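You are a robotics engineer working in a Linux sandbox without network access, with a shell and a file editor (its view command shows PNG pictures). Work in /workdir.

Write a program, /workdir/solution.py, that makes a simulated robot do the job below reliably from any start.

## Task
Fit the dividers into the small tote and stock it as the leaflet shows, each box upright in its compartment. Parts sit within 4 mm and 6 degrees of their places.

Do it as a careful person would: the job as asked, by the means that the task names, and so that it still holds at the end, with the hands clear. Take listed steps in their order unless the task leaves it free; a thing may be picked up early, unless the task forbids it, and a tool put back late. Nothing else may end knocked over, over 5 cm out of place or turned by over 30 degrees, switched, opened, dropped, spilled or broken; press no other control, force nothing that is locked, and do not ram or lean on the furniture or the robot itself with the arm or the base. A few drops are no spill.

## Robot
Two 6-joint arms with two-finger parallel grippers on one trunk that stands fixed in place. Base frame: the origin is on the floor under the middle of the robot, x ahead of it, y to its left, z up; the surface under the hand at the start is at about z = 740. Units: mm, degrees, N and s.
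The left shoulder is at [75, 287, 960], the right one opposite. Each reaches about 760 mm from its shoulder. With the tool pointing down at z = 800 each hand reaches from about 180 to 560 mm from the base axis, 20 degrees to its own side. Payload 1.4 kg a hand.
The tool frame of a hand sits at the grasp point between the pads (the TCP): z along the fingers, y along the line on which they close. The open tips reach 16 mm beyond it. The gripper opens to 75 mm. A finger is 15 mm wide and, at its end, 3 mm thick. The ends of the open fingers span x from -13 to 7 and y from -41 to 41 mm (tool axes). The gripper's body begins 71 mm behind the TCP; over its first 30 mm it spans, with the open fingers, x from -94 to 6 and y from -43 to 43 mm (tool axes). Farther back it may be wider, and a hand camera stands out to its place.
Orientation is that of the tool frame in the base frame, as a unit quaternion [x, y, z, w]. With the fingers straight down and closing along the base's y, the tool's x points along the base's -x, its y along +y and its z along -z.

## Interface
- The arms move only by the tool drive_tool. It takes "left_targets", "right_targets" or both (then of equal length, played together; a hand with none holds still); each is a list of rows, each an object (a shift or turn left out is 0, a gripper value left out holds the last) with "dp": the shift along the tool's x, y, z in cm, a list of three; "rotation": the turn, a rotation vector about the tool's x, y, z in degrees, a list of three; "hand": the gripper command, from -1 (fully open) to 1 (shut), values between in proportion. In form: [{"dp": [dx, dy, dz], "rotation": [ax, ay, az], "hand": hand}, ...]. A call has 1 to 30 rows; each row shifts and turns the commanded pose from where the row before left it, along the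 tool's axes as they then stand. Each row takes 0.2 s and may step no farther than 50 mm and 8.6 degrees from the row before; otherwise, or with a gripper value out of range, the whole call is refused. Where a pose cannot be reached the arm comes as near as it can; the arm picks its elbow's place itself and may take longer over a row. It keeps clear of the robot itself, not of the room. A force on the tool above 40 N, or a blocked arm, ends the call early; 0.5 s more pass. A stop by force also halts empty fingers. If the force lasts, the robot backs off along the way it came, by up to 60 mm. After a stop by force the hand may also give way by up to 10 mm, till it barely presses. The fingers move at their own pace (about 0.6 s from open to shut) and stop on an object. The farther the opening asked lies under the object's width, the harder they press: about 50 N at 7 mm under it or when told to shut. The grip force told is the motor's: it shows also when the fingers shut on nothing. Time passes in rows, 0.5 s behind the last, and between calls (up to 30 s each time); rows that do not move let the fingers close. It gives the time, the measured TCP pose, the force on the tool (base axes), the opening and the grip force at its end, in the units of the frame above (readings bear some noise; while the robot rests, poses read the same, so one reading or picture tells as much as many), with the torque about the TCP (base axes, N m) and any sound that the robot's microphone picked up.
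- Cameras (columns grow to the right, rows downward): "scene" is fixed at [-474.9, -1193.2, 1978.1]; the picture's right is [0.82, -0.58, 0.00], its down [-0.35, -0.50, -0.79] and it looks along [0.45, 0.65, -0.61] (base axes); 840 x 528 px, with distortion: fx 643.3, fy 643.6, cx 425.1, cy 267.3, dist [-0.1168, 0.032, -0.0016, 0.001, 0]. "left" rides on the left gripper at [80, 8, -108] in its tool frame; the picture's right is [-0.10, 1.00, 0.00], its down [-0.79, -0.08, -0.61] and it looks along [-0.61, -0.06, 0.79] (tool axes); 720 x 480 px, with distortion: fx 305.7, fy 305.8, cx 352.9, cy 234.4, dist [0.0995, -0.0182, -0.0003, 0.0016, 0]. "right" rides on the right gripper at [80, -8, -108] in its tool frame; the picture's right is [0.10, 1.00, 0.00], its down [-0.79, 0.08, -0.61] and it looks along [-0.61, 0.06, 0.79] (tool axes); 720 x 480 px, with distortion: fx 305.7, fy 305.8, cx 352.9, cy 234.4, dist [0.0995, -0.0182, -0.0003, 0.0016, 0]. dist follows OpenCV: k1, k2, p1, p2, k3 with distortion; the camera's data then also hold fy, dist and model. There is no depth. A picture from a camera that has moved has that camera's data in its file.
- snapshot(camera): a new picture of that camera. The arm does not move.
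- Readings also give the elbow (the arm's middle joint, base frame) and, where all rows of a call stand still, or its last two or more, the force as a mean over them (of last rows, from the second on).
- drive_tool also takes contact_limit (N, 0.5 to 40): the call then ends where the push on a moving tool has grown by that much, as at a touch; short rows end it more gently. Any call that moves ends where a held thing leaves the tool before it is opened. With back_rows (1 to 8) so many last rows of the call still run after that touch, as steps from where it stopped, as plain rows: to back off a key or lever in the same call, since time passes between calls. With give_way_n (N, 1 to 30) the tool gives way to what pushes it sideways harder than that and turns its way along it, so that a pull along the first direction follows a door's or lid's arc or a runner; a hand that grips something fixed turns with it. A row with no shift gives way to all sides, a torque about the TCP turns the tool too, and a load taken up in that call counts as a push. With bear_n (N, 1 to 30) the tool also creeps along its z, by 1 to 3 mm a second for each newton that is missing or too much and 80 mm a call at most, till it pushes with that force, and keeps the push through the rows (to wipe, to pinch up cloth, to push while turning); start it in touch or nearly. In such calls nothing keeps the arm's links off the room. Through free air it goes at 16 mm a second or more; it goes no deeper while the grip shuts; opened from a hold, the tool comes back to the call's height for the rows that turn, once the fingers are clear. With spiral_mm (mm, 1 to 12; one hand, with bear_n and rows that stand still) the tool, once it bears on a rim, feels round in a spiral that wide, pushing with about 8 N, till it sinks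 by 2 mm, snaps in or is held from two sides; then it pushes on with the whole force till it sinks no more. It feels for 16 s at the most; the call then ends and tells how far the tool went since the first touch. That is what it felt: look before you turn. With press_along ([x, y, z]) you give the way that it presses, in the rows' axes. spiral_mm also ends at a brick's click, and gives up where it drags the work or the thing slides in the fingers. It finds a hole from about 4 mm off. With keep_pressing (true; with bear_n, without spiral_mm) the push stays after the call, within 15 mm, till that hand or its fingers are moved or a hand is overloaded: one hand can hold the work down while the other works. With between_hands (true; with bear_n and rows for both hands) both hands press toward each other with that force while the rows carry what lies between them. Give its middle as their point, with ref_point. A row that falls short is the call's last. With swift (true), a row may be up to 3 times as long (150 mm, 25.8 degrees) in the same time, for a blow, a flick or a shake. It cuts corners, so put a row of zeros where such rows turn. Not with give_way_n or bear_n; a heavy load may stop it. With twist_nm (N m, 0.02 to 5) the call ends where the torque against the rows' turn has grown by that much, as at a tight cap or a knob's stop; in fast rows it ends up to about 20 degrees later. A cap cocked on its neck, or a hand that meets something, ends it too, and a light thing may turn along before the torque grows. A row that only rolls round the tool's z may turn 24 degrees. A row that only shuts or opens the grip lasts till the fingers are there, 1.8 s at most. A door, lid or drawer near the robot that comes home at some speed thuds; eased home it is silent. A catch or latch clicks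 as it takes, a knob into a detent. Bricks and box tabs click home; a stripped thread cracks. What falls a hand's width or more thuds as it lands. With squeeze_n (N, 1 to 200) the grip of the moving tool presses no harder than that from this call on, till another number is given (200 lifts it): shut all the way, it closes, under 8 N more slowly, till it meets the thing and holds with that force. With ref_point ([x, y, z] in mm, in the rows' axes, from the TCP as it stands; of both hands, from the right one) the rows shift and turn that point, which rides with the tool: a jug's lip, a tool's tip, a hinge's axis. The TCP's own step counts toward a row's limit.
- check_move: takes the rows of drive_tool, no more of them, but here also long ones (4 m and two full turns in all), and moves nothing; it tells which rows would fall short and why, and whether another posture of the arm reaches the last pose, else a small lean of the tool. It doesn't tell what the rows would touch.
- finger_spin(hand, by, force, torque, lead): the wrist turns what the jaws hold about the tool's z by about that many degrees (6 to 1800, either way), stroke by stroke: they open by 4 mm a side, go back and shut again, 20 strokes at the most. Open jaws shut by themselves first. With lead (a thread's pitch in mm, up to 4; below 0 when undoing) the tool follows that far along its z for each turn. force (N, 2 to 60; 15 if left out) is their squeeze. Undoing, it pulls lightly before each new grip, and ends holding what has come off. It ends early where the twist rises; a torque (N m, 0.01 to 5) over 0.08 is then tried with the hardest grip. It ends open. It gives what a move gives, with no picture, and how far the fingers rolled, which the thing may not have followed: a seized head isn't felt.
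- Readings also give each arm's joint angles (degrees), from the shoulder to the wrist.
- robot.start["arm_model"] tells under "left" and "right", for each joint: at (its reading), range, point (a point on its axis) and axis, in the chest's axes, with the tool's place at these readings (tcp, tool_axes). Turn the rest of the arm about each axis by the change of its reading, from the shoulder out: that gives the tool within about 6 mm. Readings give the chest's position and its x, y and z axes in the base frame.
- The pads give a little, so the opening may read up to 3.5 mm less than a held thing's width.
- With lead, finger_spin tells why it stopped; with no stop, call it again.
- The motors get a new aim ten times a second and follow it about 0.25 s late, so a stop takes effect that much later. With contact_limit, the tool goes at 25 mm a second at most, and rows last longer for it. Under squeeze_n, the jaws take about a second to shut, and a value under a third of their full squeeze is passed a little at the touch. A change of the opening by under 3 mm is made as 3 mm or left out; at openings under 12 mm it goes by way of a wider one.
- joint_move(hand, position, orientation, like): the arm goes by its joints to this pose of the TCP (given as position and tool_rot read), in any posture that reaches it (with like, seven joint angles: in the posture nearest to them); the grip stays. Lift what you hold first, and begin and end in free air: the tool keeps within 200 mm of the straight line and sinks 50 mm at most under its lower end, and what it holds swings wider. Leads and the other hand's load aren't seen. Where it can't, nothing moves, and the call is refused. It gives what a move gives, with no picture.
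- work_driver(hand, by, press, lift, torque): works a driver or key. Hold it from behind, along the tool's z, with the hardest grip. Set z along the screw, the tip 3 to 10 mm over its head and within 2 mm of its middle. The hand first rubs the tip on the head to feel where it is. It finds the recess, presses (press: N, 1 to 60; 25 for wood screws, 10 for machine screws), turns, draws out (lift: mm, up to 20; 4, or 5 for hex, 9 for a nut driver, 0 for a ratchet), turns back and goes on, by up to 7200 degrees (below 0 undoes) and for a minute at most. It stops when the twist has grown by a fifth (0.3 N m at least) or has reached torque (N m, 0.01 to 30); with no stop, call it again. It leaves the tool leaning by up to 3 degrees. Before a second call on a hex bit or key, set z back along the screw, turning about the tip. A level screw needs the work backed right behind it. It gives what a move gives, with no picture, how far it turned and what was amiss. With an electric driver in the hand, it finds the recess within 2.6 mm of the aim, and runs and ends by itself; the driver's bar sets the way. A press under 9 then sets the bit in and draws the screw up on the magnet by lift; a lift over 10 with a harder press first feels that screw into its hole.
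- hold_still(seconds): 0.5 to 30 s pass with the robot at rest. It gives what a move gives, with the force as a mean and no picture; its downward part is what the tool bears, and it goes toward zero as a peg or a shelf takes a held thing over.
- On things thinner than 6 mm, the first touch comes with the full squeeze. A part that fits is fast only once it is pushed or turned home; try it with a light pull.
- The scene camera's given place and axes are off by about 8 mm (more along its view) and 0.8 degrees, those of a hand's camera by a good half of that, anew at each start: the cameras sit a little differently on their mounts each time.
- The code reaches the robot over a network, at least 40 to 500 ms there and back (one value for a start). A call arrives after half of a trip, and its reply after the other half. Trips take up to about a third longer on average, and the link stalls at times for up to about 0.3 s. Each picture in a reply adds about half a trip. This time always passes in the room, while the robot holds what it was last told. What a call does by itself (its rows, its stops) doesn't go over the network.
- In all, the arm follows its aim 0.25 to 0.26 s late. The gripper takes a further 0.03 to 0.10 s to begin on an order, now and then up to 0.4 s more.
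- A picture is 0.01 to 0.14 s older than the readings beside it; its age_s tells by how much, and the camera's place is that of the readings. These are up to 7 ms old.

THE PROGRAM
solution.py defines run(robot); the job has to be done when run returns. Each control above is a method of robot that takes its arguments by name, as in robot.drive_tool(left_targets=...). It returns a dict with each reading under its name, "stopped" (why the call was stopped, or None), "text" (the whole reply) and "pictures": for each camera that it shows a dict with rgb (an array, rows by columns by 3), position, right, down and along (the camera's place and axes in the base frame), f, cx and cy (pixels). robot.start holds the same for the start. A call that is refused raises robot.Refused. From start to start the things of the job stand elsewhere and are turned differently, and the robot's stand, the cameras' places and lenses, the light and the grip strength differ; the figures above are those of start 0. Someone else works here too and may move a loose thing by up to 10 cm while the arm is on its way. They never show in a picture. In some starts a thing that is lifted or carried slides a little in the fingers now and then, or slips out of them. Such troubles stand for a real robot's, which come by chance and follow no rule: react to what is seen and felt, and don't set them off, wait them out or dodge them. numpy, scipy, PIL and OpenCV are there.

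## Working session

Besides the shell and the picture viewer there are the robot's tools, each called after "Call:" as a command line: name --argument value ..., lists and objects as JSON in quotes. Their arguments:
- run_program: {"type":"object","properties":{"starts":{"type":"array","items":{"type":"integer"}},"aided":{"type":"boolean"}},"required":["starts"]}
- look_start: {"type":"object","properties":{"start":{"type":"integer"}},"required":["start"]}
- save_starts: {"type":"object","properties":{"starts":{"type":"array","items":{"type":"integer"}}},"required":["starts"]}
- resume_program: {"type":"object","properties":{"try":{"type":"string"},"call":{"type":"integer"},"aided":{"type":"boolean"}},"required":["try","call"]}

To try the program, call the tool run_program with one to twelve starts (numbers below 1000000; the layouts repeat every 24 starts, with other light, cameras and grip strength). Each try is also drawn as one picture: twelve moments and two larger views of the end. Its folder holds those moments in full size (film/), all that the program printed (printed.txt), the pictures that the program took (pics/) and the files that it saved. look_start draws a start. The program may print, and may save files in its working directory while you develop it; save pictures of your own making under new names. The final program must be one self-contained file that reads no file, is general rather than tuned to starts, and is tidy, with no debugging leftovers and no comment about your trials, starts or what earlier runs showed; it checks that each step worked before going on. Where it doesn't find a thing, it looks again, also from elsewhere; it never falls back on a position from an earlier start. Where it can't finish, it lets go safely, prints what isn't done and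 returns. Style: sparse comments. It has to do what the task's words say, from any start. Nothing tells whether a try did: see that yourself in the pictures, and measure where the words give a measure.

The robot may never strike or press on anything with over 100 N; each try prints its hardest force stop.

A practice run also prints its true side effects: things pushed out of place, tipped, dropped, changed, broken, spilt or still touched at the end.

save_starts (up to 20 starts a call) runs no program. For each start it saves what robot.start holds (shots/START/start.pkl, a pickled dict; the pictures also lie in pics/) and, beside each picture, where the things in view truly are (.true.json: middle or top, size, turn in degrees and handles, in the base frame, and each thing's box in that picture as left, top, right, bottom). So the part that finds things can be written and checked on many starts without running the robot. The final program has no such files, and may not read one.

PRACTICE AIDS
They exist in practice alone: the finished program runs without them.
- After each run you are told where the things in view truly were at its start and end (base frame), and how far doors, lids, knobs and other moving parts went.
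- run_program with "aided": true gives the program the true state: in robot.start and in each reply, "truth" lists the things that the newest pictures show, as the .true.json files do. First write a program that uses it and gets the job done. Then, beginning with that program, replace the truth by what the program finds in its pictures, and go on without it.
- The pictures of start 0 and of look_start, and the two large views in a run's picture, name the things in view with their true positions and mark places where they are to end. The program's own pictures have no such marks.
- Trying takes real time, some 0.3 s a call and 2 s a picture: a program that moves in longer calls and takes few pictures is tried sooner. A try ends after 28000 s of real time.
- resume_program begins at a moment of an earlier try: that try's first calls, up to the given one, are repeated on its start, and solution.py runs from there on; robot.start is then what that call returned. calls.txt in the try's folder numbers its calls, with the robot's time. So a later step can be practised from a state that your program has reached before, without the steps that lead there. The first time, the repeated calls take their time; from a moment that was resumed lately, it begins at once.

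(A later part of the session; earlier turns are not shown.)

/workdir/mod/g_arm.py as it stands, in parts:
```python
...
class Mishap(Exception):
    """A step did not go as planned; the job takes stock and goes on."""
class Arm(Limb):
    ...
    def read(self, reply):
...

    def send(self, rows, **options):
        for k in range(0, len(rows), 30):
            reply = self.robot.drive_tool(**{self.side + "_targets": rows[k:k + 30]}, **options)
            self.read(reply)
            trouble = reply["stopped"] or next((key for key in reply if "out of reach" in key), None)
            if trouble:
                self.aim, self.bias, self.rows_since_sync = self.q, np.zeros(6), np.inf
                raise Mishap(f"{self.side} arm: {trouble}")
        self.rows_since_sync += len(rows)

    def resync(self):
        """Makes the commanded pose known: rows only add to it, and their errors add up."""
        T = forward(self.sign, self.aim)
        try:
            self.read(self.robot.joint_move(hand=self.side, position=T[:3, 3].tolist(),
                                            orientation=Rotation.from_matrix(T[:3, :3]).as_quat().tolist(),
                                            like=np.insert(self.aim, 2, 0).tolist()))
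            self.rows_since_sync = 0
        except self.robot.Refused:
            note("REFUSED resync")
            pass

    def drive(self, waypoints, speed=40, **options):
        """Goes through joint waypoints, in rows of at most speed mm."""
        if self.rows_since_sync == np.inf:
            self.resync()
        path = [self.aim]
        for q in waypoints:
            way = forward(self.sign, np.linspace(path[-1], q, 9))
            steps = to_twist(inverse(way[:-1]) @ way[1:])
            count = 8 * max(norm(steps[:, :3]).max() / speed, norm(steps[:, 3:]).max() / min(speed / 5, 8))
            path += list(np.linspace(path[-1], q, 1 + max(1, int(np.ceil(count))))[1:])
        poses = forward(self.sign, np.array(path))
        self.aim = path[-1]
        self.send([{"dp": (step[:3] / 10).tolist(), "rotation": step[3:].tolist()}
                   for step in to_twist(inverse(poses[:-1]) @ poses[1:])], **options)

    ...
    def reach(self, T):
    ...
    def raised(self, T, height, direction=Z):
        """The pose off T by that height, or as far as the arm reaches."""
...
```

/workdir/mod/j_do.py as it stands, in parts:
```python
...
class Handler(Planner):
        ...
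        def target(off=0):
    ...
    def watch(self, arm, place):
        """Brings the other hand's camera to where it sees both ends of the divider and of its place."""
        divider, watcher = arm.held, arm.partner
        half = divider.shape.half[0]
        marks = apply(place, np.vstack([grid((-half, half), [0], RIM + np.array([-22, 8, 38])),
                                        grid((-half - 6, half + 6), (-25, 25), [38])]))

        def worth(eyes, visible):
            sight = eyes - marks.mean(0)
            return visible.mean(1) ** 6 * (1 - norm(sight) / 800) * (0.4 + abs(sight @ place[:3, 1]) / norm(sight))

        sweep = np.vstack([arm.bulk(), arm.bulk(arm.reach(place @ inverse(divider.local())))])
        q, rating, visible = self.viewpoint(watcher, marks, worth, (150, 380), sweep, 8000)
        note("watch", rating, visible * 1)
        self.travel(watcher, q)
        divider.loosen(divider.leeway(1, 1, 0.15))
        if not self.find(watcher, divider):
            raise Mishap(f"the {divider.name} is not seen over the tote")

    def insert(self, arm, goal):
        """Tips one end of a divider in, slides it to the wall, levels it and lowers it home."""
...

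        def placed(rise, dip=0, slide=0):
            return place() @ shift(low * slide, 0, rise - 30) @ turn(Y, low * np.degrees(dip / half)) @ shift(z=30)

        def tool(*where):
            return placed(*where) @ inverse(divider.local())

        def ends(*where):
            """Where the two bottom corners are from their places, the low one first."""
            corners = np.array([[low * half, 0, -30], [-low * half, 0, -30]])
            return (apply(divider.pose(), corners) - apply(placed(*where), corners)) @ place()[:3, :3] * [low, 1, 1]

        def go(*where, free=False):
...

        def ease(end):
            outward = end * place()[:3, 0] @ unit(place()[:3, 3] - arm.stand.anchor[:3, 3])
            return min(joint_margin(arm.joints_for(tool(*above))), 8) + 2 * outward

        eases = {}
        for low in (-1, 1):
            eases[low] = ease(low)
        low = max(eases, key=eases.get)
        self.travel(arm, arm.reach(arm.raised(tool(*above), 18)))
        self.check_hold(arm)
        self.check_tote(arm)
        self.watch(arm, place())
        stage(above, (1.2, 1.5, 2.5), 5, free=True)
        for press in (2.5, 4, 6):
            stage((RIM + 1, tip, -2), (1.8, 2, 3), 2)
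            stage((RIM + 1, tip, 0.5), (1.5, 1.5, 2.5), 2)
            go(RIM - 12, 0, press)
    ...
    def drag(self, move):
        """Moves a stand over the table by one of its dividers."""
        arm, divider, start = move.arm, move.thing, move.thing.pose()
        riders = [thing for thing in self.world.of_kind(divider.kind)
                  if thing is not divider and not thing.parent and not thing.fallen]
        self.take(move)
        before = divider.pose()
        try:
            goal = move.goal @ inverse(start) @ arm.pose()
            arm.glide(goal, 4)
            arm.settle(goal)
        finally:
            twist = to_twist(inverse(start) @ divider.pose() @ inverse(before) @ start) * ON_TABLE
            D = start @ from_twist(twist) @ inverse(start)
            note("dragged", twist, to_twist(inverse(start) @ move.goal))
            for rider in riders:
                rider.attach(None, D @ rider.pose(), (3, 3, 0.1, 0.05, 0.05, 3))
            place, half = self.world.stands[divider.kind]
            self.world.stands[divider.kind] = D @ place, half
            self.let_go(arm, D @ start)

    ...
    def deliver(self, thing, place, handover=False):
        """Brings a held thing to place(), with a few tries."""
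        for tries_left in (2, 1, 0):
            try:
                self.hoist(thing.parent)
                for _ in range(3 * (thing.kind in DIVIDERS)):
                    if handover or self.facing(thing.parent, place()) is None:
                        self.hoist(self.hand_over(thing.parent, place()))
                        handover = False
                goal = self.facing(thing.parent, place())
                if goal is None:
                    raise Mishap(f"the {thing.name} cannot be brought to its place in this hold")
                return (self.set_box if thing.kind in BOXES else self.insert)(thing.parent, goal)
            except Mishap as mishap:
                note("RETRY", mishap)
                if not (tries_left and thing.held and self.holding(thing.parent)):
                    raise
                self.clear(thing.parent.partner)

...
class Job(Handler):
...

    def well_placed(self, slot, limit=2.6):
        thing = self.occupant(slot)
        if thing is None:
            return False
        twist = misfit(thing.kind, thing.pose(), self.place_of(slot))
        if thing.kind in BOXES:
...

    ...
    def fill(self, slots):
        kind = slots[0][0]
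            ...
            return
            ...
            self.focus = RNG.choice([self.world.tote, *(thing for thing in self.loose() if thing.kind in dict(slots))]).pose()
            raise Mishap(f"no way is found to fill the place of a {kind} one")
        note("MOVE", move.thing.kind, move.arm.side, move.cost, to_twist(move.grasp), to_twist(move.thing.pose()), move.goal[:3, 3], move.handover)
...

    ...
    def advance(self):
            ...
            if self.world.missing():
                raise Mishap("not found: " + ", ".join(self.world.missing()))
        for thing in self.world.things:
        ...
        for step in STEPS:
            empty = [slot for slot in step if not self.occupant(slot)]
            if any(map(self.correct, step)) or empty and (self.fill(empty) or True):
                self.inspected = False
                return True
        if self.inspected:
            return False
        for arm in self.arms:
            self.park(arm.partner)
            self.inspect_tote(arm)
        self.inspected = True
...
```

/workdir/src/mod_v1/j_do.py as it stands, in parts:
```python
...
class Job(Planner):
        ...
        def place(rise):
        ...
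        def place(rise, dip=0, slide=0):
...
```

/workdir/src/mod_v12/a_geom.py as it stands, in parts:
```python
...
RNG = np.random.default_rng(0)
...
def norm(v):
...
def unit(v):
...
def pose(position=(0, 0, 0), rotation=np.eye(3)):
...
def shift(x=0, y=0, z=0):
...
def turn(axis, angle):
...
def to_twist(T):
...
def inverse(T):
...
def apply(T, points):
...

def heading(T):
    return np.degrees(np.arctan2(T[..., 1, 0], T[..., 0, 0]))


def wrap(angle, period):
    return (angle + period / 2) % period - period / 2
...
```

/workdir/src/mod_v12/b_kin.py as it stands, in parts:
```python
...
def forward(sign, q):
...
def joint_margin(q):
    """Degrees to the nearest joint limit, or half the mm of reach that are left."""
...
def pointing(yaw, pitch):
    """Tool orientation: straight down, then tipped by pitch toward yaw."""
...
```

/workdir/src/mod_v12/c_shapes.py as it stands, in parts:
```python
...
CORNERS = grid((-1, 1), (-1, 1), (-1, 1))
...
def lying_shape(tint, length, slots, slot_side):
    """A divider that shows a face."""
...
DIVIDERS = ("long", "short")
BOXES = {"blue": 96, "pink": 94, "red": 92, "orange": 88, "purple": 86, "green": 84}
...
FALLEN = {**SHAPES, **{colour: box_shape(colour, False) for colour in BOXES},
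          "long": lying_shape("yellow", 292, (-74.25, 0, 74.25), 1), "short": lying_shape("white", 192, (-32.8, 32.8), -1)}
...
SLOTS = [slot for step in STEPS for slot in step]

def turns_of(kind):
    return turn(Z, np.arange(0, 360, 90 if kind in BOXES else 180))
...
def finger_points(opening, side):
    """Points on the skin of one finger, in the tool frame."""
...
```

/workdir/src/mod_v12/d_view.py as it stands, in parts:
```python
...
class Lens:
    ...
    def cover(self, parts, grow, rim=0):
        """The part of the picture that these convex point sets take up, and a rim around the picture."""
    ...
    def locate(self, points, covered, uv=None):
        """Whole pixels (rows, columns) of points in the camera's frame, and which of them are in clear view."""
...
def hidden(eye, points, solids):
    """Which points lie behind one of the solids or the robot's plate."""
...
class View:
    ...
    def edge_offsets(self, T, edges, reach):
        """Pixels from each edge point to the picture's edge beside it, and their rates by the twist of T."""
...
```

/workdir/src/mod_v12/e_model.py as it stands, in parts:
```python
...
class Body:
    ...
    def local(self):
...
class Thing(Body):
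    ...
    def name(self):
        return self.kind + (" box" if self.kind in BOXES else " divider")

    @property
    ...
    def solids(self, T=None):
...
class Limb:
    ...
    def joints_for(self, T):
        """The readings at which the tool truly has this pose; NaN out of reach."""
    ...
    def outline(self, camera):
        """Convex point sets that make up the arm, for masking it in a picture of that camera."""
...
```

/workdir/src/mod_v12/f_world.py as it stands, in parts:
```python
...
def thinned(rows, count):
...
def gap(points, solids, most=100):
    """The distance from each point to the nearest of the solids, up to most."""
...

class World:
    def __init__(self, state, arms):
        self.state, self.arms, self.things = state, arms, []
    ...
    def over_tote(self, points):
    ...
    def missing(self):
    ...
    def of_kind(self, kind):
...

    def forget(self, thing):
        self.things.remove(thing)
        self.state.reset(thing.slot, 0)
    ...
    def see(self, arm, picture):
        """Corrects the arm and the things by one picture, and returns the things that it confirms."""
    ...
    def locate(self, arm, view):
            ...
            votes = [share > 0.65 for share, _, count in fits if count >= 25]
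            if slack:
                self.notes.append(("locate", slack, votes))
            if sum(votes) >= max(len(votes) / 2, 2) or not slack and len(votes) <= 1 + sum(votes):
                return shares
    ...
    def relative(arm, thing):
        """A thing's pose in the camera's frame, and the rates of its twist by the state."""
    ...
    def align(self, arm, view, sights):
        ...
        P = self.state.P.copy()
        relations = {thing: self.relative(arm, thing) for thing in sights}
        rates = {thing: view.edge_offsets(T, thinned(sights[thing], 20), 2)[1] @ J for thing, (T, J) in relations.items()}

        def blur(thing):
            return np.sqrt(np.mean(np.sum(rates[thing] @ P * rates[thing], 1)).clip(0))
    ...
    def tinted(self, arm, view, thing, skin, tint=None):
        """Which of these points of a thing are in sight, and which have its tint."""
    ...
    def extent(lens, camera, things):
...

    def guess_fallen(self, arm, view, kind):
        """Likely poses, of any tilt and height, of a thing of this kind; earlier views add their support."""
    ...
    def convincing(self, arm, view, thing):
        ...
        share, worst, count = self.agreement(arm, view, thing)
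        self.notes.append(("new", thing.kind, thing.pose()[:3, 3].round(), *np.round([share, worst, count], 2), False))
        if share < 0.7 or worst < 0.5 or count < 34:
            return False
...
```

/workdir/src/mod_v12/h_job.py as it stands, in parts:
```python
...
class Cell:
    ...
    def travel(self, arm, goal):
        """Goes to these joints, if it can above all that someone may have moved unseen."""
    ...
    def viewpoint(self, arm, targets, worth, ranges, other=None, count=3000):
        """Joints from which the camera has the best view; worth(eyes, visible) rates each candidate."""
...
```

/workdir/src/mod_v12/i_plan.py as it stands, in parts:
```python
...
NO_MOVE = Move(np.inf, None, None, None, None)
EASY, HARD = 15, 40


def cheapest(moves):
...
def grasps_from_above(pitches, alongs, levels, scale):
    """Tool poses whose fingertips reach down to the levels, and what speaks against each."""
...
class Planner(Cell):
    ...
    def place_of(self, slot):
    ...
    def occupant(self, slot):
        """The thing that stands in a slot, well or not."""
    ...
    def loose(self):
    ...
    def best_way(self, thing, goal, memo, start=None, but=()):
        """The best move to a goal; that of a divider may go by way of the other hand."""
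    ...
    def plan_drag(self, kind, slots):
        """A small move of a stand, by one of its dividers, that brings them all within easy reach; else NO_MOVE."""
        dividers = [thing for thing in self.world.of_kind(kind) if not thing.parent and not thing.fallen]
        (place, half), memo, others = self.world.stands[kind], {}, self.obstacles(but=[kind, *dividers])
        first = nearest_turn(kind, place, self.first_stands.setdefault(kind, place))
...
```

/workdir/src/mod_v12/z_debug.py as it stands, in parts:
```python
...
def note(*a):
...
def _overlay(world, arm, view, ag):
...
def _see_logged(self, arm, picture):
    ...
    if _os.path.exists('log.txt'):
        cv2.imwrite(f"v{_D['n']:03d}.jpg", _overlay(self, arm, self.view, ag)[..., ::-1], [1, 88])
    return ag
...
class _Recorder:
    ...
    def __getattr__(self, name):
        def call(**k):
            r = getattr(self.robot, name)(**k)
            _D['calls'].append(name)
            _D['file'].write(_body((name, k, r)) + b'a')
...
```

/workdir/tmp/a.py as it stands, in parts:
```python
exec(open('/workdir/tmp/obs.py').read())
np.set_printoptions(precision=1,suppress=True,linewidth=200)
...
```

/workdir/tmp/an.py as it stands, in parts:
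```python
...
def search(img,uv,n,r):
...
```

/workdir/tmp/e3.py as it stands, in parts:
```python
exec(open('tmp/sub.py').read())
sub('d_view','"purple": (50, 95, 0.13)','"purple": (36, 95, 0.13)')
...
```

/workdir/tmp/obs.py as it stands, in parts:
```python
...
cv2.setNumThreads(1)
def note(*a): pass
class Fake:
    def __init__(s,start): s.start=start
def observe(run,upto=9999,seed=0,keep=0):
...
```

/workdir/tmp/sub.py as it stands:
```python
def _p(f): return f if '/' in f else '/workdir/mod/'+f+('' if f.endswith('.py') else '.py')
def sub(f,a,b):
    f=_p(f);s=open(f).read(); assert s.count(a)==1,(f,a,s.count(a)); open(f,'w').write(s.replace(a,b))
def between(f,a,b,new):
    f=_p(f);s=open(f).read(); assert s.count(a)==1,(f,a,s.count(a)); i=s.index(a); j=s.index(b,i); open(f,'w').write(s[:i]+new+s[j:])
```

```bash
cd /workdir && f() { grep -v "  see\|review\| top \|locate\| new \|before\|steer\|lettering\|ends\|FINAL" runs/$1/log.txt | grep -B$2 -A$3 "MISHAP\|CORRECT\|RETRY" | cut -c1-180; }; f 028_start195 2 3; echo; f 028_start197 4 6; echo; f 028_start199 2 4
```

```text
[125] MOVE short left 1.01 [ -2.     0.    24.15   0.   160.     0.  ] [523.14 241.09 776.     0.    -0.   -89.56] [472.58  11.73 773.98] False
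[126]         forget short [523. 241. 776.] 0.13
[128] MISHAP the short divider is not seen at its place
[129] MISHAP no free way for the right arm
[133] MOVE short left 1.01 [   2.     -0.     24.15 -177.27    0.     31.26] [478.3  241.13 776.     0.    -0.   -89.45] [472.8   11.3  773.99] False
[136] grip 2.2
[137] hold 2.2 [ -4.07   0.29  24.27  -0.57 160.63  -0.46] False

[193] hold 51.6 [ -1.14   0.87  38.36   0.03 143.48  -0.24] False
[194] hold 51.6 [ -1.49   1.03  38.37  -0.   143.45  -0.43] False
[198] down [-0.02 -0.04  4.03  0.11  0.44 -0.09]
[199] SET [-2.31  1.54  0.13  0.01 -0.14  2.03]
[201] CORRECT blue 0.99 [ 2.55 -1.53 -0.12 -0.1   0.1  -0.74]
[204] grip 50.6
[205] down [-0.74 -0.15  3.46  0.07 -0.01 -0.11]
[206] SET [-0.43 -0.09  0.29  0.03 -0.03 -0.13]
[207] MOVE purple right 6.27 [  0.     0.    36.59   0.   143.     0.  ] [ 425.85 -479.03  783.01   -0.     -0.04  -69.18] [445.48  84.18 787.02] False
[211] grip 50.4
[212] hold 50.4 [  0.33  -0.13  35.52   0.18 143.23   0.01] False
--
[233] hold 51.8 [ -7.82  -0.14  38.62   0.19 150.    -0.05] False
[234] hold 51.8 [ -7.95  -0.13  38.72   0.2  150.05  -0.04] False
[240] down [-0.44 -0.9   3.19  0.05  0.01 -0.14]
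[241] SET [-1.16 -1.41  0.24  0.04 -0.12 -0.41]
[243] CORRECT red 5.74 [-1.9   1.82  0.05 -0.22 -0.07  2.21]
[246] grip 50.9
[247] down [-0.21  0.57  4.02  0.06 -0.15 -0.06]
[248] SET [-0.39  0.81  0.03 -0.01 -0.03 -0.06]
[248] MOVE green right 5.21 [  0.     0.    35.81   0.   170.     0.  ] [ 343.64 -420.31  782.04   -0.12   -0.01  -73.45] [386.64   4.84 786.06] False
[251] grip 51.8
[252] hold 51.8 [ -0.64  -0.09  35.89  -0.04 170.28  -0.01] False

[143] grip 51.0
[143] STOPPED stopped in row 4 (right hand): the held thing left the tool; the commanded pose is now the measured one
[143] RETRY right arm: stopped in row 4 (right hand): the held thing left the tool; the commanded pose is now the measured one
[143] MISHAP right arm: stopped in row 4 (right hand): the held thing left the tool; the commanded pose is now the measured one
[145] MOVE red right 3.66 [  0.     0.    39.81   0.   170.     0.  ] [ 244.01 -434.08  786.04   -0.01   -0.     34.3 ] [ 510.3  -251.69  790.12] False
[148] grip 51.0
[149] hold 51.0 [ -0.92   0.12  39.79   0.17 170.15  -0.14] False
[150] hold 51.0 [ -0.91   0.12  39.87   0.25 170.22  -0.13] False
--
[209] MOVE orange right 12.9 [ -6.    0.   36.1   0.  129.    0. ] [ 699.98 -463.43  783.99    0.     -0.01  -12.91] [389.87 -23.   787.92] False
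[212] grip 51.2
[212] RETRY the orange box has slipped
[212] MISHAP the orange box has slipped
[213] STOPPED stopped in row 1 (right hand): the held thing left the tool; the commanded pose is now the measured one
[213] MISHAP right arm: stopped in row 1 (right hand): the held thing left the tool; the commanded pose is now the measured one
[213] MOVE orange right 13.8 [  0.     0.    35.04   0.   122.     0.  ] [ 719.05 -448.68  783.98   -0.     -0.01   -5.73] [389.81 -23.   787.92] False
[216] grip 51.2
[217] hold 51.2 [ -1.49   0.15  32.3    0.05 122.08   0.16] False
[218] hold 51.2 [ -1.4    0.14  32.27   0.11 122.26   0.24] False
```

```bash
cd /workdir && grep -n "note(\|\.notes\|self\.view\b\|ratings\|\.each\| pass$" mod/[a-y]_*.py | cut -c1-110; echo; awk 'length>120 {print FILENAME":"FNR": "length}' mod/[a-y]_*.py | wc -l; awk 'length>120 && !/note\(|notes/ {print FILENAME":"FNR": "$0}' mod/[a-y]_*.py
```

```text
mod/e_model.py:138:        self.held, self.view, self.lettering = None, None, None
mod/f_world.py:31:        self.notes = []
mod/f_world.py:126:        self.notes.append(("lettering", len(shown), round(match, 2), round(likeness(0 * bes
mod/f_world.py:159:        self.view = arm.view = view = self.develop(arm, picture)
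mod/f_world.py:192:                    self.notes.append(("forget", thing.kind, thing.pose()[:3, 3].round(), s
mod/f_world.py:227:            self.ratings = [round(result[0]) for result in results]
mod/f_world.py:228:            self.each = getattr(self, "each", []) + [[(t.kind, t.pose()) for t in self.thin
mod/f_world.py:232:        note("CALIBRATED", self.ratings)
mod/f_world.py:249:                self.notes.append(("locate", slack, votes))
mod/f_world.py:270:            self.notes.append(("top", thing.kind, thing.top_proof, sum(shown & shown_too)))
mod/f_world.py:283:            self.notes.append(("SHADE", kind, box.pose()[:3, 3].round(), box.redness))
mod/f_world.py:321:            self.notes.append(("review", thing.kind, round(share, 2), round(worst, 2), coun
mod/f_world.py:537:            self.notes.append(("before", clear.sum(), view.edge_score(seen[None], edges[cle
mod/f_world.py:616:        self.notes.append(("new", thing.kind, thing.pose()[:3, 3].round(), *np.round([share
mod/f_world.py:620:            self.notes.append(("new", thing.kind, thing.pose()[:3, 3].round(), *np.round([s
mod/g_arm.py:48:            note("REFUSED resync")
mod/g_arm.py:49:            pass
mod/g_arm.py:117:            note("WITHDRAW barred")
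mod/j_do.py:18:            note("steer", round(error(), 2), to_twist(inverse(target()) @ arm.pose()))
mod/j_do.py:75:        note("grip", arm.opening)
mod/j_do.py:90:            note("hold", arm.opening, to_twist(inverse(thing.local())), helped)
mod/j_do.py:101:            note("CHECK tote", self.world.tote in seen)
mod/j_do.py:158:        note("down", miss(0))
mod/j_do.py:160:        note("SET", misfit(box.kind, box.pose(), place()))
mod/j_do.py:175:        note("watch", rating, visible * 1)
mod/j_do.py:207:            note("ends", where, ends(*where).ravel())
mod/j_do.py:230:            note("level", press, ends(RIM - 12).ravel())
mod/j_do.py:239:        note("home", ends(0).ravel())
mod/j_do.py:242:        note("SEATED", ends(0).ravel())
mod/j_do.py:249:        note("HANDOVER", offer, to_twist(grasp))
mod/j_do.py:272:            note("dragged", twist, to_twist(inverse(start) @ move.goal))
mod/j_do.py:302:                note("RETRY", mishap)
mod/j_do.py:366:        note("CORRECT", thing.kind, move.cost, misfit(thing.kind, thing.pose(), move.goal))
mod/j_do.py:375:            note("DRAG", kind, move.arm.side, move.cost, to_twist(move.grasp), move.goal[:3, 3
mod/j_do.py:384:        note("MOVE", move.thing.kind, move.arm.side, move.cost, to_twist(move.grasp), to_twist
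mod/j_do.py:464:                note("MISHAP", mishap)

31
mod/c_shapes.py:52:     stripe = [(26 * n + a * np.cross(n, Z) + (8 - height / 2) * Z, n) for n in (X, Y, -X, -Y) for a in range(-20, 21, 10)]
mod/c_shapes.py:108:           "long": lying_shape("yellow", 292, (-74.25, 0, 74.25), 1), "short": lying_shape("white", 192, (-32.8, 32.8), -1)}
mod/d_view.py:117:         offsets = np.where(peak, steps[2:-2] + 0.25 * (before - after) / np.minimum(before - 2 * here + after, -1e-6), 99)
mod/f_world.py:91:         """The pixels of spots on a box that has this pose in the tool's frame, and which of them the last picture shows."""
mod/f_world.py:171:         for thing in sorted({*shares, *self.of_kind("tote")}, key=lambda thing: (thing.kind != "tote", self.things.index(thing))):
mod/f_world.py:370:         rates = {thing: view.edge_offsets(T, thinned(sights[thing], 20), 2)[1] @ J for thing, (T, J) in relations.items()}
mod/f_world.py:386:                     for thing in group if thing.kind in BOXES and not thing.fallen and not thing.held and blur(lead) > 5]
mod/f_world.py:441:         return lens.cover([apply(inverse(camera) @ T, half * CORNERS) for thing in things for T, half in thing.solids()], 4)
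mod/f_world.py:484:         alike = self.extent(view.lens, view.camera, [thing for thing in self.things if tint in ("white", FALLEN[thing.kind].tint)])
mod/f_world.py:489:         return np.where(tinted & ~alike, 1.0, np.where(alike | self.extent(view.lens, view.camera, self.things), -0.2, -1.2))
mod/f_world.py:632:         if edges is None or not (shaded or 2 * sum(tinted[shown]) > sum(shown) or sum(tinted[lit]) > max(0.65 * sum(lit), 8)):
mod/g_arm.py:123:         slight = np.concatenate([finger_points(opening, side) for side in (-1, 1)] + ([] if load is None else [load]), -2)
mod/h_job.py:71:         visible = arm.lens.locate(apply(inverse(cameras), targets), arm.lens.cover(arm.outline(arm.camera)[:3], 14, rim=16))[1]
mod/i_plan.py:23:         grasps, costs = grasps_from_above((-20, -10, 0, 10, 20, 30, 37, 44, 51, 58, 65, 71), (0, -6, -12, -17), [half[2] - 22], 6)
mod/i_plan.py:28:         grasps, costs = grasps_from_above((-40, -30, -20, -10, 0, 10, 20, 30, 37, 44, 51, 58), alongs, [half[2] - 22], 28)
mod/i_plan.py:70:         """What it costs to have the thing at T in each grasp and each of its like turns; infinite where it cannot be."""
mod/i_plan.py:77:         cost += 8 * hidden((rises @ tools[:, :, None] @ arm.camera.local())[..., :3, 3], T[None, :3, 3], []).any((-2, -1))
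mod/i_plan.py:88:                 cost += 12 * np.exp(-(norm(off[..., :3, 3]) / 30) ** 2 - 12 * (3 - np.trace(off[..., :3, :3], 0, -2, -1)))
mod/i_plan.py:134:         free = (room > 52 + 18 * lying) & ~self.world.over_tote(spots) & (away is None or norm(spots[:, :2] - away) > 230)
mod/i_plan.py:206:             return min(self.best_way(divider, self.place_of(slot), memo, D @ divider.pose(), dividers).cost for slot in slots)
mod/i_plan.py:214:             if norm(total[:3]) > 40 or abs(total[5]) > 24 or gap(apply(way, points), others).min() < min(8, gap(points, others).min()):
mod/i_plan.py:235:                  @ pointing(RNG.uniform(-180, 180, count), RNG.uniform(0, 100, count)) @ turn(Z, RNG.uniform(-120, 120, count)))
mod/j_do.py:46:             if thing not in self.world.of_kind(kind) or norm(to_twist(inverse(planned) @ thing.pose())) > 8 + 17 * thing.held:
mod/j_do.py:339:             poses = np.array([thing.pose() for thing in self.world.of_kind(kind) if not thing.parent and not thing.fallen])
mod/j_do.py:382:             self.focus = RNG.choice([self.world.tote, *(thing for thing in self.loose() if thing.kind in dict(slots))]).pose()
mod/j_do.py:468:         undone = [kind for kind, local in SLOTS if not (self.world.of_kind("tote") and self.well_placed((kind, local), 4))]
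```

```bash
cd /workdir && cat > tmp/e.py <<'E'
exec(open('tmp/sub.py').read())
# --- shapes, view
sub('c_shapes','''    stripe = [(26 * n + a * np.cross(n, Z) + (8 - height / 2) * Z, n) for n in (X, Y, -X, -Y) for a in range(-20, 21, 10)]
''','''    stripe = [(26 * n + a * np.cross(n, Z) + (8 - height / 2) * Z, n)
              for n in (X, Y, -X, -Y) for a in range(-20, 21, 10)]
''')
sub('c_shapes','''          "long": lying_shape("yellow", 292, (-74.25, 0, 74.25), 1), "short": lying_shape("white", 192, (-32.8, 32.8), -1)}
''','''          "long": lying_shape("yellow", 292, (-74.25, 0, 74.25), 1),
          "short": lying_shape("white", 192, (-32.8, 32.8), -1)}
''')
sub('d_view','''        offsets = np.where(peak, steps[2:-2] + 0.25 * (before - after) / np.minimum(before - 2 * here + after, -1e-6), 99)
''','''        bend = np.minimum(before - 2 * here + after, -1e-6)
        offsets = np.where(peak, steps[2:-2] + 0.25 * (before - after) / bend, 99)
''')
# --- world
sub('f_world','''        """The pixels of spots on a box that has this pose in the tool's frame, and which of them the last picture shows."""''',
'''        """The pixels of spots on a box with this pose in the tool's frame, and which the last picture shows."""''')
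sub('f_world','self.view = arm.view = view = ','arm.view = view = ')
sub('z_debug','_overlay(self, arm, self.view, ag)','_overlay(self, arm, arm.view, ag)')
sub('f_world','''        for thing in sorted({*shares, *self.of_kind("tote")}, key=lambda thing: (thing.kind != "tote", self.things.index(thing))):
''','''        for thing in self.of_kind("tote") + [thing for thing in self.things if thing in shares and thing.kind != "tote"]:
''')
sub('f_world','''            self.ratings = [round(result[0]) for result in results]
            self.each = getattr(self, "each", []) + [[(t.kind, t.pose()) for t in self.things]]
''','')
sub('f_world','note("CALIBRATED", self.ratings)','note("CALIBRATED", [round(result[0]) for result in results])')
sub('f_world','''            if slack:
                self.notes.append(("locate", slack, votes))
''','''            self.notes.append(("locate", slack, votes, slack > 0))
''')
sub('f_world','''        relations = {thing: self.relative(arm, thing) for thing in sights}
        rates = {thing: view.edge_offsets(T, thinned(sights[thing], 20), 2)[1] @ J for thing, (T, J) in relations.items()}
''','''        relations = {thing: self.relative(arm, thing) for thing in sights}
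        rates = {thing: view.edge_offsets(T, thinned(sights[thing], 20), 2)[1] @ J
                 for thing, (T, J) in relations.items()}
''')
sub('f_world','''                    for thing in group if thing.kind in BOXES and not thing.fallen and not thing.held and blur(lead) > 5]
''','''                    for thing in group if thing.kind in BOXES and not (thing.fallen or thing.held) and blur(lead) > 5]
''')
sub('f_world','''        return lens.cover([apply(inverse(camera) @ T, half * CORNERS) for thing in things for T, half in thing.solids()], 4)
''','''        return lens.cover([apply(inverse(camera) @ T, half * CORNERS)
                           for thing in things for T, half in thing.solids()], 4)
''')
between('f_world','        alike = self.extent(view.lens','    def guess_fallen','''        known = self.extent(view.lens, view.camera, self.things)
        alike = self.extent(view.lens, view.camera, [thing for thing in self.things if FALLEN[thing.kind].tint == tint])
        if tint == "white":  # so are the tote, the leaflet and the lettering
            tote = apply(inverse(view.camera) @ self.tote.pose(), self.tote.shape.half * CORNERS)
            known = alike = known | view.lens.cover([tote], 0)
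        return np.where(tinted & ~alike, 1.0, np.where(known, -0.2, -1.2))

''')
sub('f_world','''        if edges is None or not (shaded or 2 * sum(tinted[shown]) > sum(shown) or sum(tinted[lit]) > max(0.65 * sum(lit), 8)):
''','''        coloured = 2 * sum(tinted[shown]) > sum(shown) or sum(tinted[lit]) > max(0.65 * sum(lit), 8)
        if edges is None or not (shaded or coloured):
''')
sub('f_world','''        self.notes.append(("new", thing.kind, thing.pose()[:3, 3].round(), *np.round([share, worst, count], 2), False))
''','''        self.notes.append(("new", thing.kind, thing.pose()[:3, 3].round(), *np.round([share, worst, count], 2), False))
''')
# --- arm
between('g_arm','    def send(self','    def drive(self','''    def send(self, rows, **options):
        for k in range(0, len(rows), 30):
            try:
                reply = self.robot.drive_tool(**{self.side + "_targets": rows[k:k + 30]}, **options)
                self.read(reply)
                trouble = reply["stopped"] or next((key for key in reply if "out of reach" in key), None)
            except self.robot.Refused as refusal:
                trouble = f"refused: {refusal}"
            if trouble:
                self.aim, self.bias, self.rows_since_sync = self.q, np.zeros(6), np.inf
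                raise Mishap(f"{self.side} arm: {trouble}")
        self.rows_since_sync += len(rows)

    def resync(self):
        """Makes the commanded pose known: rows only add to it, and their errors add up."""
        T = forward(self.sign, self.aim)
        with contextlib.suppress(self.robot.Refused):
            self.read(self.robot.joint_move(hand=self.side, position=T[:3, 3].tolist(),
                                            orientation=Rotation.from_matrix(T[:3, :3]).as_quat().tolist(),
                                            like=np.insert(self.aim, 2, 0).tolist()))
            self.rows_since_sync = 0

''')
sub('z_debug','''            r = getattr(self.robot, name)(**k)
''','''            try: r = getattr(self.robot, name)(**k)
            except self.Refused as e:
                note('REFUSED', name, e); raise
''')
sub('g_arm','''        slight = np.concatenate([finger_points(opening, side) for side in (-1, 1)] + ([] if load is None else [load]), -2)
''','''        fingers = [finger_points(opening, side) for side in (-1, 1)]
        slight = np.concatenate(fingers if load is None else [*fingers, load], -2)
''')
sub('h_job','''        visible = arm.lens.locate(apply(inverse(cameras), targets), arm.lens.cover(arm.outline(arm.camera)[:3], 14, rim=16))[1]
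''','''        covered = arm.lens.cover(arm.outline(arm.camera)[:3], 14, rim=16)
        visible = arm.lens.locate(apply(inverse(cameras), targets), covered)[1]
''')
# --- planning
sub('i_plan','''        grasps, costs = grasps_from_above((-20, -10, 0, 10, 20, 30, 37, 44, 51, 58, 65, 71), (0, -6, -12, -17), [half[2] - 22], 6)
''','''        grasps, costs = grasps_from_above((*PITCHES, 65, 71), (0, -6, -12, -17), [half[2] - 22], 6)
''')
sub('i_plan','''grasps_from_above((-40, -30, -20, -10, 0, 10, 20, 30, 37, 44, 51, 58), alongs''','''grasps_from_above((-40, -30, *PITCHES), alongs''')
sub('i_plan','''EASY, HARD = 15, 40
''','''EASY, HARD = 15, 40
PITCHES = (-20, -10, 0, 10, 20, 30, 37, 44, 51, 58)
''')
sub('i_plan','''        """What it costs to have the thing at T in each grasp and each of its like turns; infinite where it cannot be."""''',
'''        """What it costs to have the thing at T, for each grasp and like turn; infinite where it cannot be."""''')
sub('i_plan','''        cost += 8 * hidden((rises @ tools[:, :, None] @ arm.camera.local())[..., :3, 3], T[None, :3, 3], []).any((-2, -1))
''','''        eyes = (rises @ tools[:, :, None] @ arm.camera.local())[..., :3, 3]
        cost += 8 * hidden(eyes, T[None, :3, 3], []).any((-2, -1))
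''')
sub('i_plan','''                cost += 12 * np.exp(-(norm(off[..., :3, 3]) / 30) ** 2 - 12 * (3 - np.trace(off[..., :3, :3], 0, -2, -1)))
''','''                turned = 3 - np.trace(off[..., :3, :3], 0, -2, -1)
                cost += 12 * np.exp(-(norm(off[..., :3, 3]) / 30) ** 2 - 12 * turned)
''')
sub('i_plan','''        free = (room > 52 + 18 * lying) & ~self.world.over_tote(spots) & (away is None or norm(spots[:, :2] - away) > 230)
''','''        free = (room > 52 + 18 * lying) & ~self.world.over_tote(spots)
        if away is not None:
            free &= norm(spots[:, :2] - away) > 230
''')
sub('i_plan','''            return min(self.best_way(divider, self.place_of(slot), memo, D @ divider.pose(), dividers).cost for slot in slots)
''','''            return min(self.best_way(divider, self.place_of(slot), memo, D @ divider.pose(), dividers).cost
                       for slot in slots)
''')
sub('i_plan','''            if norm(total[:3]) > 40 or abs(total[5]) > 24 or gap(apply(way, points), others).min() < min(8, gap(points, others).min()):
''','''            if (norm(total[:3]) > 40 or abs(total[5]) > 24
                    or gap(apply(way, points), others).min() < min(8, gap(points, others).min())):
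''')
sub('i_plan','''                 @ pointing(RNG.uniform(-180, 180, count), RNG.uniform(0, 100, count)) @ turn(Z, RNG.uniform(-120, 120, count)))
''','''                 @ pointing(RNG.uniform(-180, 180, count), RNG.uniform(0, 100, count))
                 @ turn(Z, RNG.uniform(-120, 120, count)))
''')
# --- doing
sub('j_do','''            if thing not in self.world.of_kind(kind) or norm(to_twist(inverse(planned) @ thing.pose())) > 8 + 17 * thing.held:
''','''            strayed = norm(to_twist(inverse(planned) @ thing.pose()))
            if thing not in self.world.of_kind(kind) or strayed > (25 if thing.held else 8):
''')
sub('j_do','''        q, rating, visible = self.viewpoint(watcher, marks, worth, (150, 380), sweep, 8000)
        note("watch", rating, visible * 1)
        self.travel(watcher, q)
''','''        self.travel(watcher, self.viewpoint(watcher, marks, worth, (150, 380), sweep, 8000)[0])
''')
sub('j_do','''        def placed(rise, dip=0, slide=0):
            return place() @ shift(low * slide, 0, rise - 30) @ turn(Y, low * np.degrees(dip / half)) @ shift(z=30)

        def tool(*where):
            return placed(*where) @ inverse(divider.local())
''','''        def tipped(end, rise, dip=0, slide=0):
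            return place() @ shift(end * slide, 0, rise - 30) @ turn(Y, end * np.degrees(dip / half)) @ shift(z=30)

        def ease(end):
            outward = end * place()[:3, 0] @ unit(place()[:3, 3] - arm.stand.anchor[:3, 3])
            return min(joint_margin(arm.joints_for(tipped(end, *above) @ inverse(divider.local()))), 8) + 2 * outward

        low = max((-1, 1), key=ease)

        def tool(*where):
            return tipped(low, *where) @ inverse(divider.local())
''')
sub('j_do','''            return (apply(divider.pose(), corners) - apply(placed(*where), corners)) @ place()[:3, :3] * [low, 1, 1]
''','''            misses = apply(divider.pose(), corners) - apply(tipped(low, *where), corners)
            return misses @ place()[:3, :3] * [low, 1, 1]
''')
between('j_do','''        def ease(end):
            outward = end * place()[:3, 0] @ unit(place()[:3, 3] - arm.stand.anchor[:3, 3])
            return min(joint_margin(arm.joints_for(tool(*above))), 8) + 2 * outward
''','        self.travel(arm, arm.reach(arm.raised(tool(*above), 18)))','')
sub('j_do','''            poses = np.array([thing.pose() for thing in self.world.of_kind(kind) if not thing.parent and not thing.fallen])
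''','''            poses = np.array([divider.pose() for divider in self.world.in_stand(kind)])
''')
sub('j_do','''        riders = [thing for thing in self.world.of_kind(divider.kind)
                  if thing is not divider and not thing.parent and not thing.fallen]
''','''        riders = [thing for thing in self.world.in_stand(divider.kind) if thing is not divider]
''')
sub('i_plan','''        dividers = [thing for thing in self.world.of_kind(kind) if not thing.parent and not thing.fallen]
''','''        dividers = self.world.in_stand(kind)
''')
sub('f_world','''    def forget(self, thing):
''','''    def in_stand(self, kind):
        return [divider for divider in self.of_kind(kind) if not divider.parent and not divider.fallen]

    def forget(self, thing):
''')
sub('j_do','''            self.focus = RNG.choice([self.world.tote, *(thing for thing in self.loose() if thing.kind in dict(slots))]).pose()
''','''            wanted = [thing for thing in self.loose() if thing.kind in dict(slots)]
            self.focus = RNG.choice([self.world.tote, *wanted]).pose()
''')
sub('j_do','''        undone = [kind for kind, local in SLOTS if not (self.world.of_kind("tote") and self.well_placed((kind, local), 4))]
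''','''        undone = [name_of(slot[0]) for slot in SLOTS if not (self.world.of_kind("tote") and self.well_placed(slot, 4))]
''')
sub('e_model','''        return self.kind + (" box" if self.kind in BOXES else " divider")
''','''        return name_of(self.kind)
''')
sub('c_shapes','''def turns_of(kind):''','''def name_of(kind):
    return kind + (" box" if kind in BOXES else " divider" if kind in DIVIDERS else "")


def turns_of(kind):''')
sub('j_do','''"not found: " + ", ".join(self.world.missing()))''','''"not found: " + ", ".join(map(name_of, self.world.missing())))''')
sub('j_do','''f"no way is found to fill the place of a {kind} one"''','''f"no way is found to bring a {name_of(kind)} to its place"''')
sub('j_do','def well_placed(self, slot, limit=2.6):','def well_placed(self, slot, limit=2.1):')
sub('j_do','''            empty = [slot for slot in step if not self.occupant(slot)]
            if any(map(self.correct, step)) or empty and (self.fill(empty) or True):
                self.inspected = False
                return True
''','''            empty = [slot for slot in step if not self.occupant(slot)]
            if not any(map(self.correct, step)):
                if not empty:
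                    continue
                self.fill(empty)
            self.inspected = False
            return True
''')
sub('j_do','''            except Mishap as mishap:
                note("MISHAP", mishap)
                print(mishap)
''','''            except Exception as mishap:
                note("MISHAP", mishap, "" if isinstance(mishap, Mishap) else "BUG " + _tb.format_exc())
                print(mishap)
''')
sub('j_do','''        for arm in self.arms:
            self.world.see(arm, self.robot.start["pictures"][arm.side])
        troubled''','''        for arm in self.arms:
            self.world.see(arm, self.robot.start["pictures"][arm.side])
        troubled''')
E
python tmp/e.py && cat > final.sh <<'E'
#!/bin/bash
# the clean build
cd /workdir; cat mod/[a-y]_*.py | grep -v '^ *note(\|^ *self\.notes' | python -c "
import sys;s=sys.stdin.read().rstrip('\n')+'\n';open('${1:-solution.py}','w').write(s)
import ast;ast.parse(s)"; wc -l ${1:-solution.py}
E
chmod +x final.sh; ./final.sh tmp/clean.py; awk 'length>120 {print FNR": "$0}' tmp/clean.py; cat > tmp/unused.py <<'E'
import ast,sys,re,collections,builtins
s=open(sys.argv[1]).read();t=ast.parse(s)
words=collections.Counter(re.findall(r'[A-Za-z_]\w*',s))
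for n in ast.walk(t):
    if isinstance(n,(ast.FunctionDef,ast.ClassDef)) and words[n.name]<2 and not n.name.startswith('__'): print('unused def',n.name)
    if isinstance(n,ast.FunctionDef):
        st={x.id for x in ast.walk(n) if isinstance(x,ast.Name) and isinstance(x.ctx,ast.Store)}|{a.arg for a in n.args.args}
        ld={x.id for x in ast.walk(n) if isinstance(x,ast.Name) and isinstance(x.ctx,ast.Load)}|{x.target.id for x in ast.walk(n) if isinstance(x,ast.AugAssign) and isinstance(x.target,ast.Name)}
        for v in st-ld-{'_','self'}: print('unused var',n.name,v)
ast_store={x.attr for x in ast.walk(t) if isinstance(x,ast.Attribute) and isinstance(x.ctx,ast.Store)}
ast_load={x.attr for x in ast.walk(t) if isinstance(x,ast.Attribute) and isinstance(x.ctx,ast.Load)}
print('attrs never read',ast_store-ast_load)
import symtable
top=symtable.symtable(s,'x','exec');defs={x.get_name() for x in top.get_symbols() if x.is_assigned() or x.is_imported() or x.is_namespace()}
def walk(tb):
    for x in tb.get_symbols():
        if x.is_global() and x.is_referenced() and x.get_name() not in defs and not hasattr(builtins,x.get_name()): print('undefined',x.get_name(),tb.get_name())
    for c in tb.get_children(): walk(c)
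walk(top)
print('globals used once',[d for d in defs if words[d]<2])
E
python tmp/unused.py tmp/clean.py
```

```text
2323 tmp/clean.py
840:         for thing in self.of_kind("tote") + [thing for thing in self.things if thing in shares and thing.kind != "tote"]:
unused def heading
unused def run
attrs never read set()
globals used once ['heading', 'run']
```

```bash
cd /workdir && cat > tmp/e.py <<'E'
exec(open('tmp/sub.py').read())
import re
sub('a_geom','''def heading(T):
    return np.degrees(np.arctan2(T[..., 1, 0], T[..., 0, 0]))


''','')
sub('tmp/obs.py','def note(*a): pass\n','def note(*a): pass\ndef heading(T): return np.degrees(np.arctan2(T[..., 1, 0], T[..., 0, 0]))\n')
sub('f_world','''        for thing in self.of_kind("tote") + [thing for thing in self.things if thing in shares and thing.kind != "tote"]:
''','''        for thing in self.of_kind("tote") + [seen for seen in self.things if seen in shares and seen.kind != "tote"]:
''')
s=open('mod/f_world.py').read()
head,body=s.split('class World:\n')
parts=re.split(r'\n\n(?=    (?:@|def ))',body.rstrip('\n'))
M={re.search(r'def (\w+)',p)[1]:p for p in parts}
groups=[('class Scene:\n    """The things on the table, as far as they are known."""\n\n','__init__ tote of_kind in_stand missing solids over_tote on_ground close_survey forget lose overlap'),
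('class Tracker(Scene):\n    """Follows the known things and the arms from picture to picture."""\n\n','covered develop in_sight relative tinted agreement align track uncertainty locate review plain absent tell_top tell_shade in_plain_sight copy_lettering match_lettering'),
('class Finder(Tracker):\n    """Finds things that are new, moved or lost."""\n\n','extent scatter guess_standing promise guess_fallen seen_before may_stand convincing adopt discover seek'),
('class World(Finder):\n','see interpret leaf_through calibrate take_up set_free')]
assert sorted(M)==sorted(n for g in groups for n in g[1].split()),set(M)^{n for g in groups for n in g[1].split()}
open('mod/f_world.py','w').write(head+'\n\n\n'.join(h+'\n\n'.join(M[n] for n in names.split()) for h,names in groups)+'\n\n\n')
E
python tmp/e.py && ./final.sh tmp/clean.py && python tmp/unused.py tmp/clean.py; awk 'length>120' tmp/clean.py; grep -n -A3 -B3 "^# -----" tmp/clean.py | grep -v "^--" | cut -c1-90 | head -100; ./build.sh;  rm -rf src/mod_v13; cp -r mod src/mod_v13; rm tmp/cache/*
```

```text
2333 tmp/clean.py
unused def run
attrs never read set()
globals used once ['run']
17-X, Y, Z = np.eye(3)
18-
19-
20:# ---------------------------------------------------------------- geometry
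21-
22-def norm(v):
23-    return np.linalg.norm(v, axis=-1)
84-    return a + (np.arange(n)[:, None] + 0.5) / n * (b - a)
85-
86-
87:# ---------------------------------------------------------------- the arms' build
88-
89-LOW = np.array([-148, -88, 22, -88, 2, -118.0])
90-HIGH = np.array([173, 118, 175, 88, 178, 118.0])
166-    return turn(Z, yaw) @ turn(Y, 180 - np.asarray(pitch, float))
167-
168-
169:# ---------------------------------------------------------------- shapes
170-
171-TABLE = 740
172-WORK_AREA = np.array([[110, -780], [920, 700]])
316-    return shut + side * np.asarray(opening)[..., None, None] / 2 * Y
317-
318-
319:# ---------------------------------------------------------------- pictures
320-
321-TABLE_TINT = np.array([128, 108, 90], np.float32)
322-TINTS = {"blue": (130, 155, 0.15), "purple": (36, 95, 0.13), "rose": (-14, 22, 0.2), "
449-    return guesses[np.argmax(score(guesses, 3))]
450-
451-
452:# ---------------------------------------------------------------- what is known of th
453-
454-ON_TABLE = np.array([1, 1, 0, 0, 0, 1])
455-DRIFT = 0.15
662-                        if camera is not self.camera or link < 3]
663-
664-
665:# ---------------------------------------------------------------- seeing
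666-
667-COUNTS = {"tote": 1, "leaflet": 1, "long": 2, "short": 3,
668-          "blue": 2, "pink": 1, "red": 2, "orange": 2, "purple": 2, "green": 2}
1311-            thing.attach(self.tote, [*homes, local][0], thing.IN_SLOTS)
1312-
1313-
1314:# ---------------------------------------------------------------- moving
1315-
1316-DITHER = np.outer([*np.linspace(2.4, 0.7, 20) * (-1) ** np.arange(20), 0], FRICTION *
1317-CRUISE = 868
1487-        return None
1488-
1489-
1490:# ---------------------------------------------------------------- going places and l
1491-
1492-def slab(top):
1493-    """The space over the whole table up to that height."""
1617-        self.world.close_survey()
1618-
1619-
1620:# ---------------------------------------------------------------- planning
1621-
1622-Move = collections.namedtuple("Move", "cost arm thing grasp goal handover", defaults=
1623-NO_MOVE = Move(np.inf, None, None, None, None)
1874-                        and giver.clearance(offers[k, 0], [*solids, slab(828)], load=
1875-                    return offers[k, 0], grasp
1876-        raise Mishap(f"no way is found to hand the {divider.name} over")
1877:# ---------------------------------------------------------------- handling
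1878-
1879-RIM = 35 - FLOOR
1880-
2186-            arm.withdraw()
2187-
2188-
2189:# ---------------------------------------------------------------- the job
2190-
2191-class Job(Handler):
2192-    def __init__(self, robot):
2466 solution.py
```

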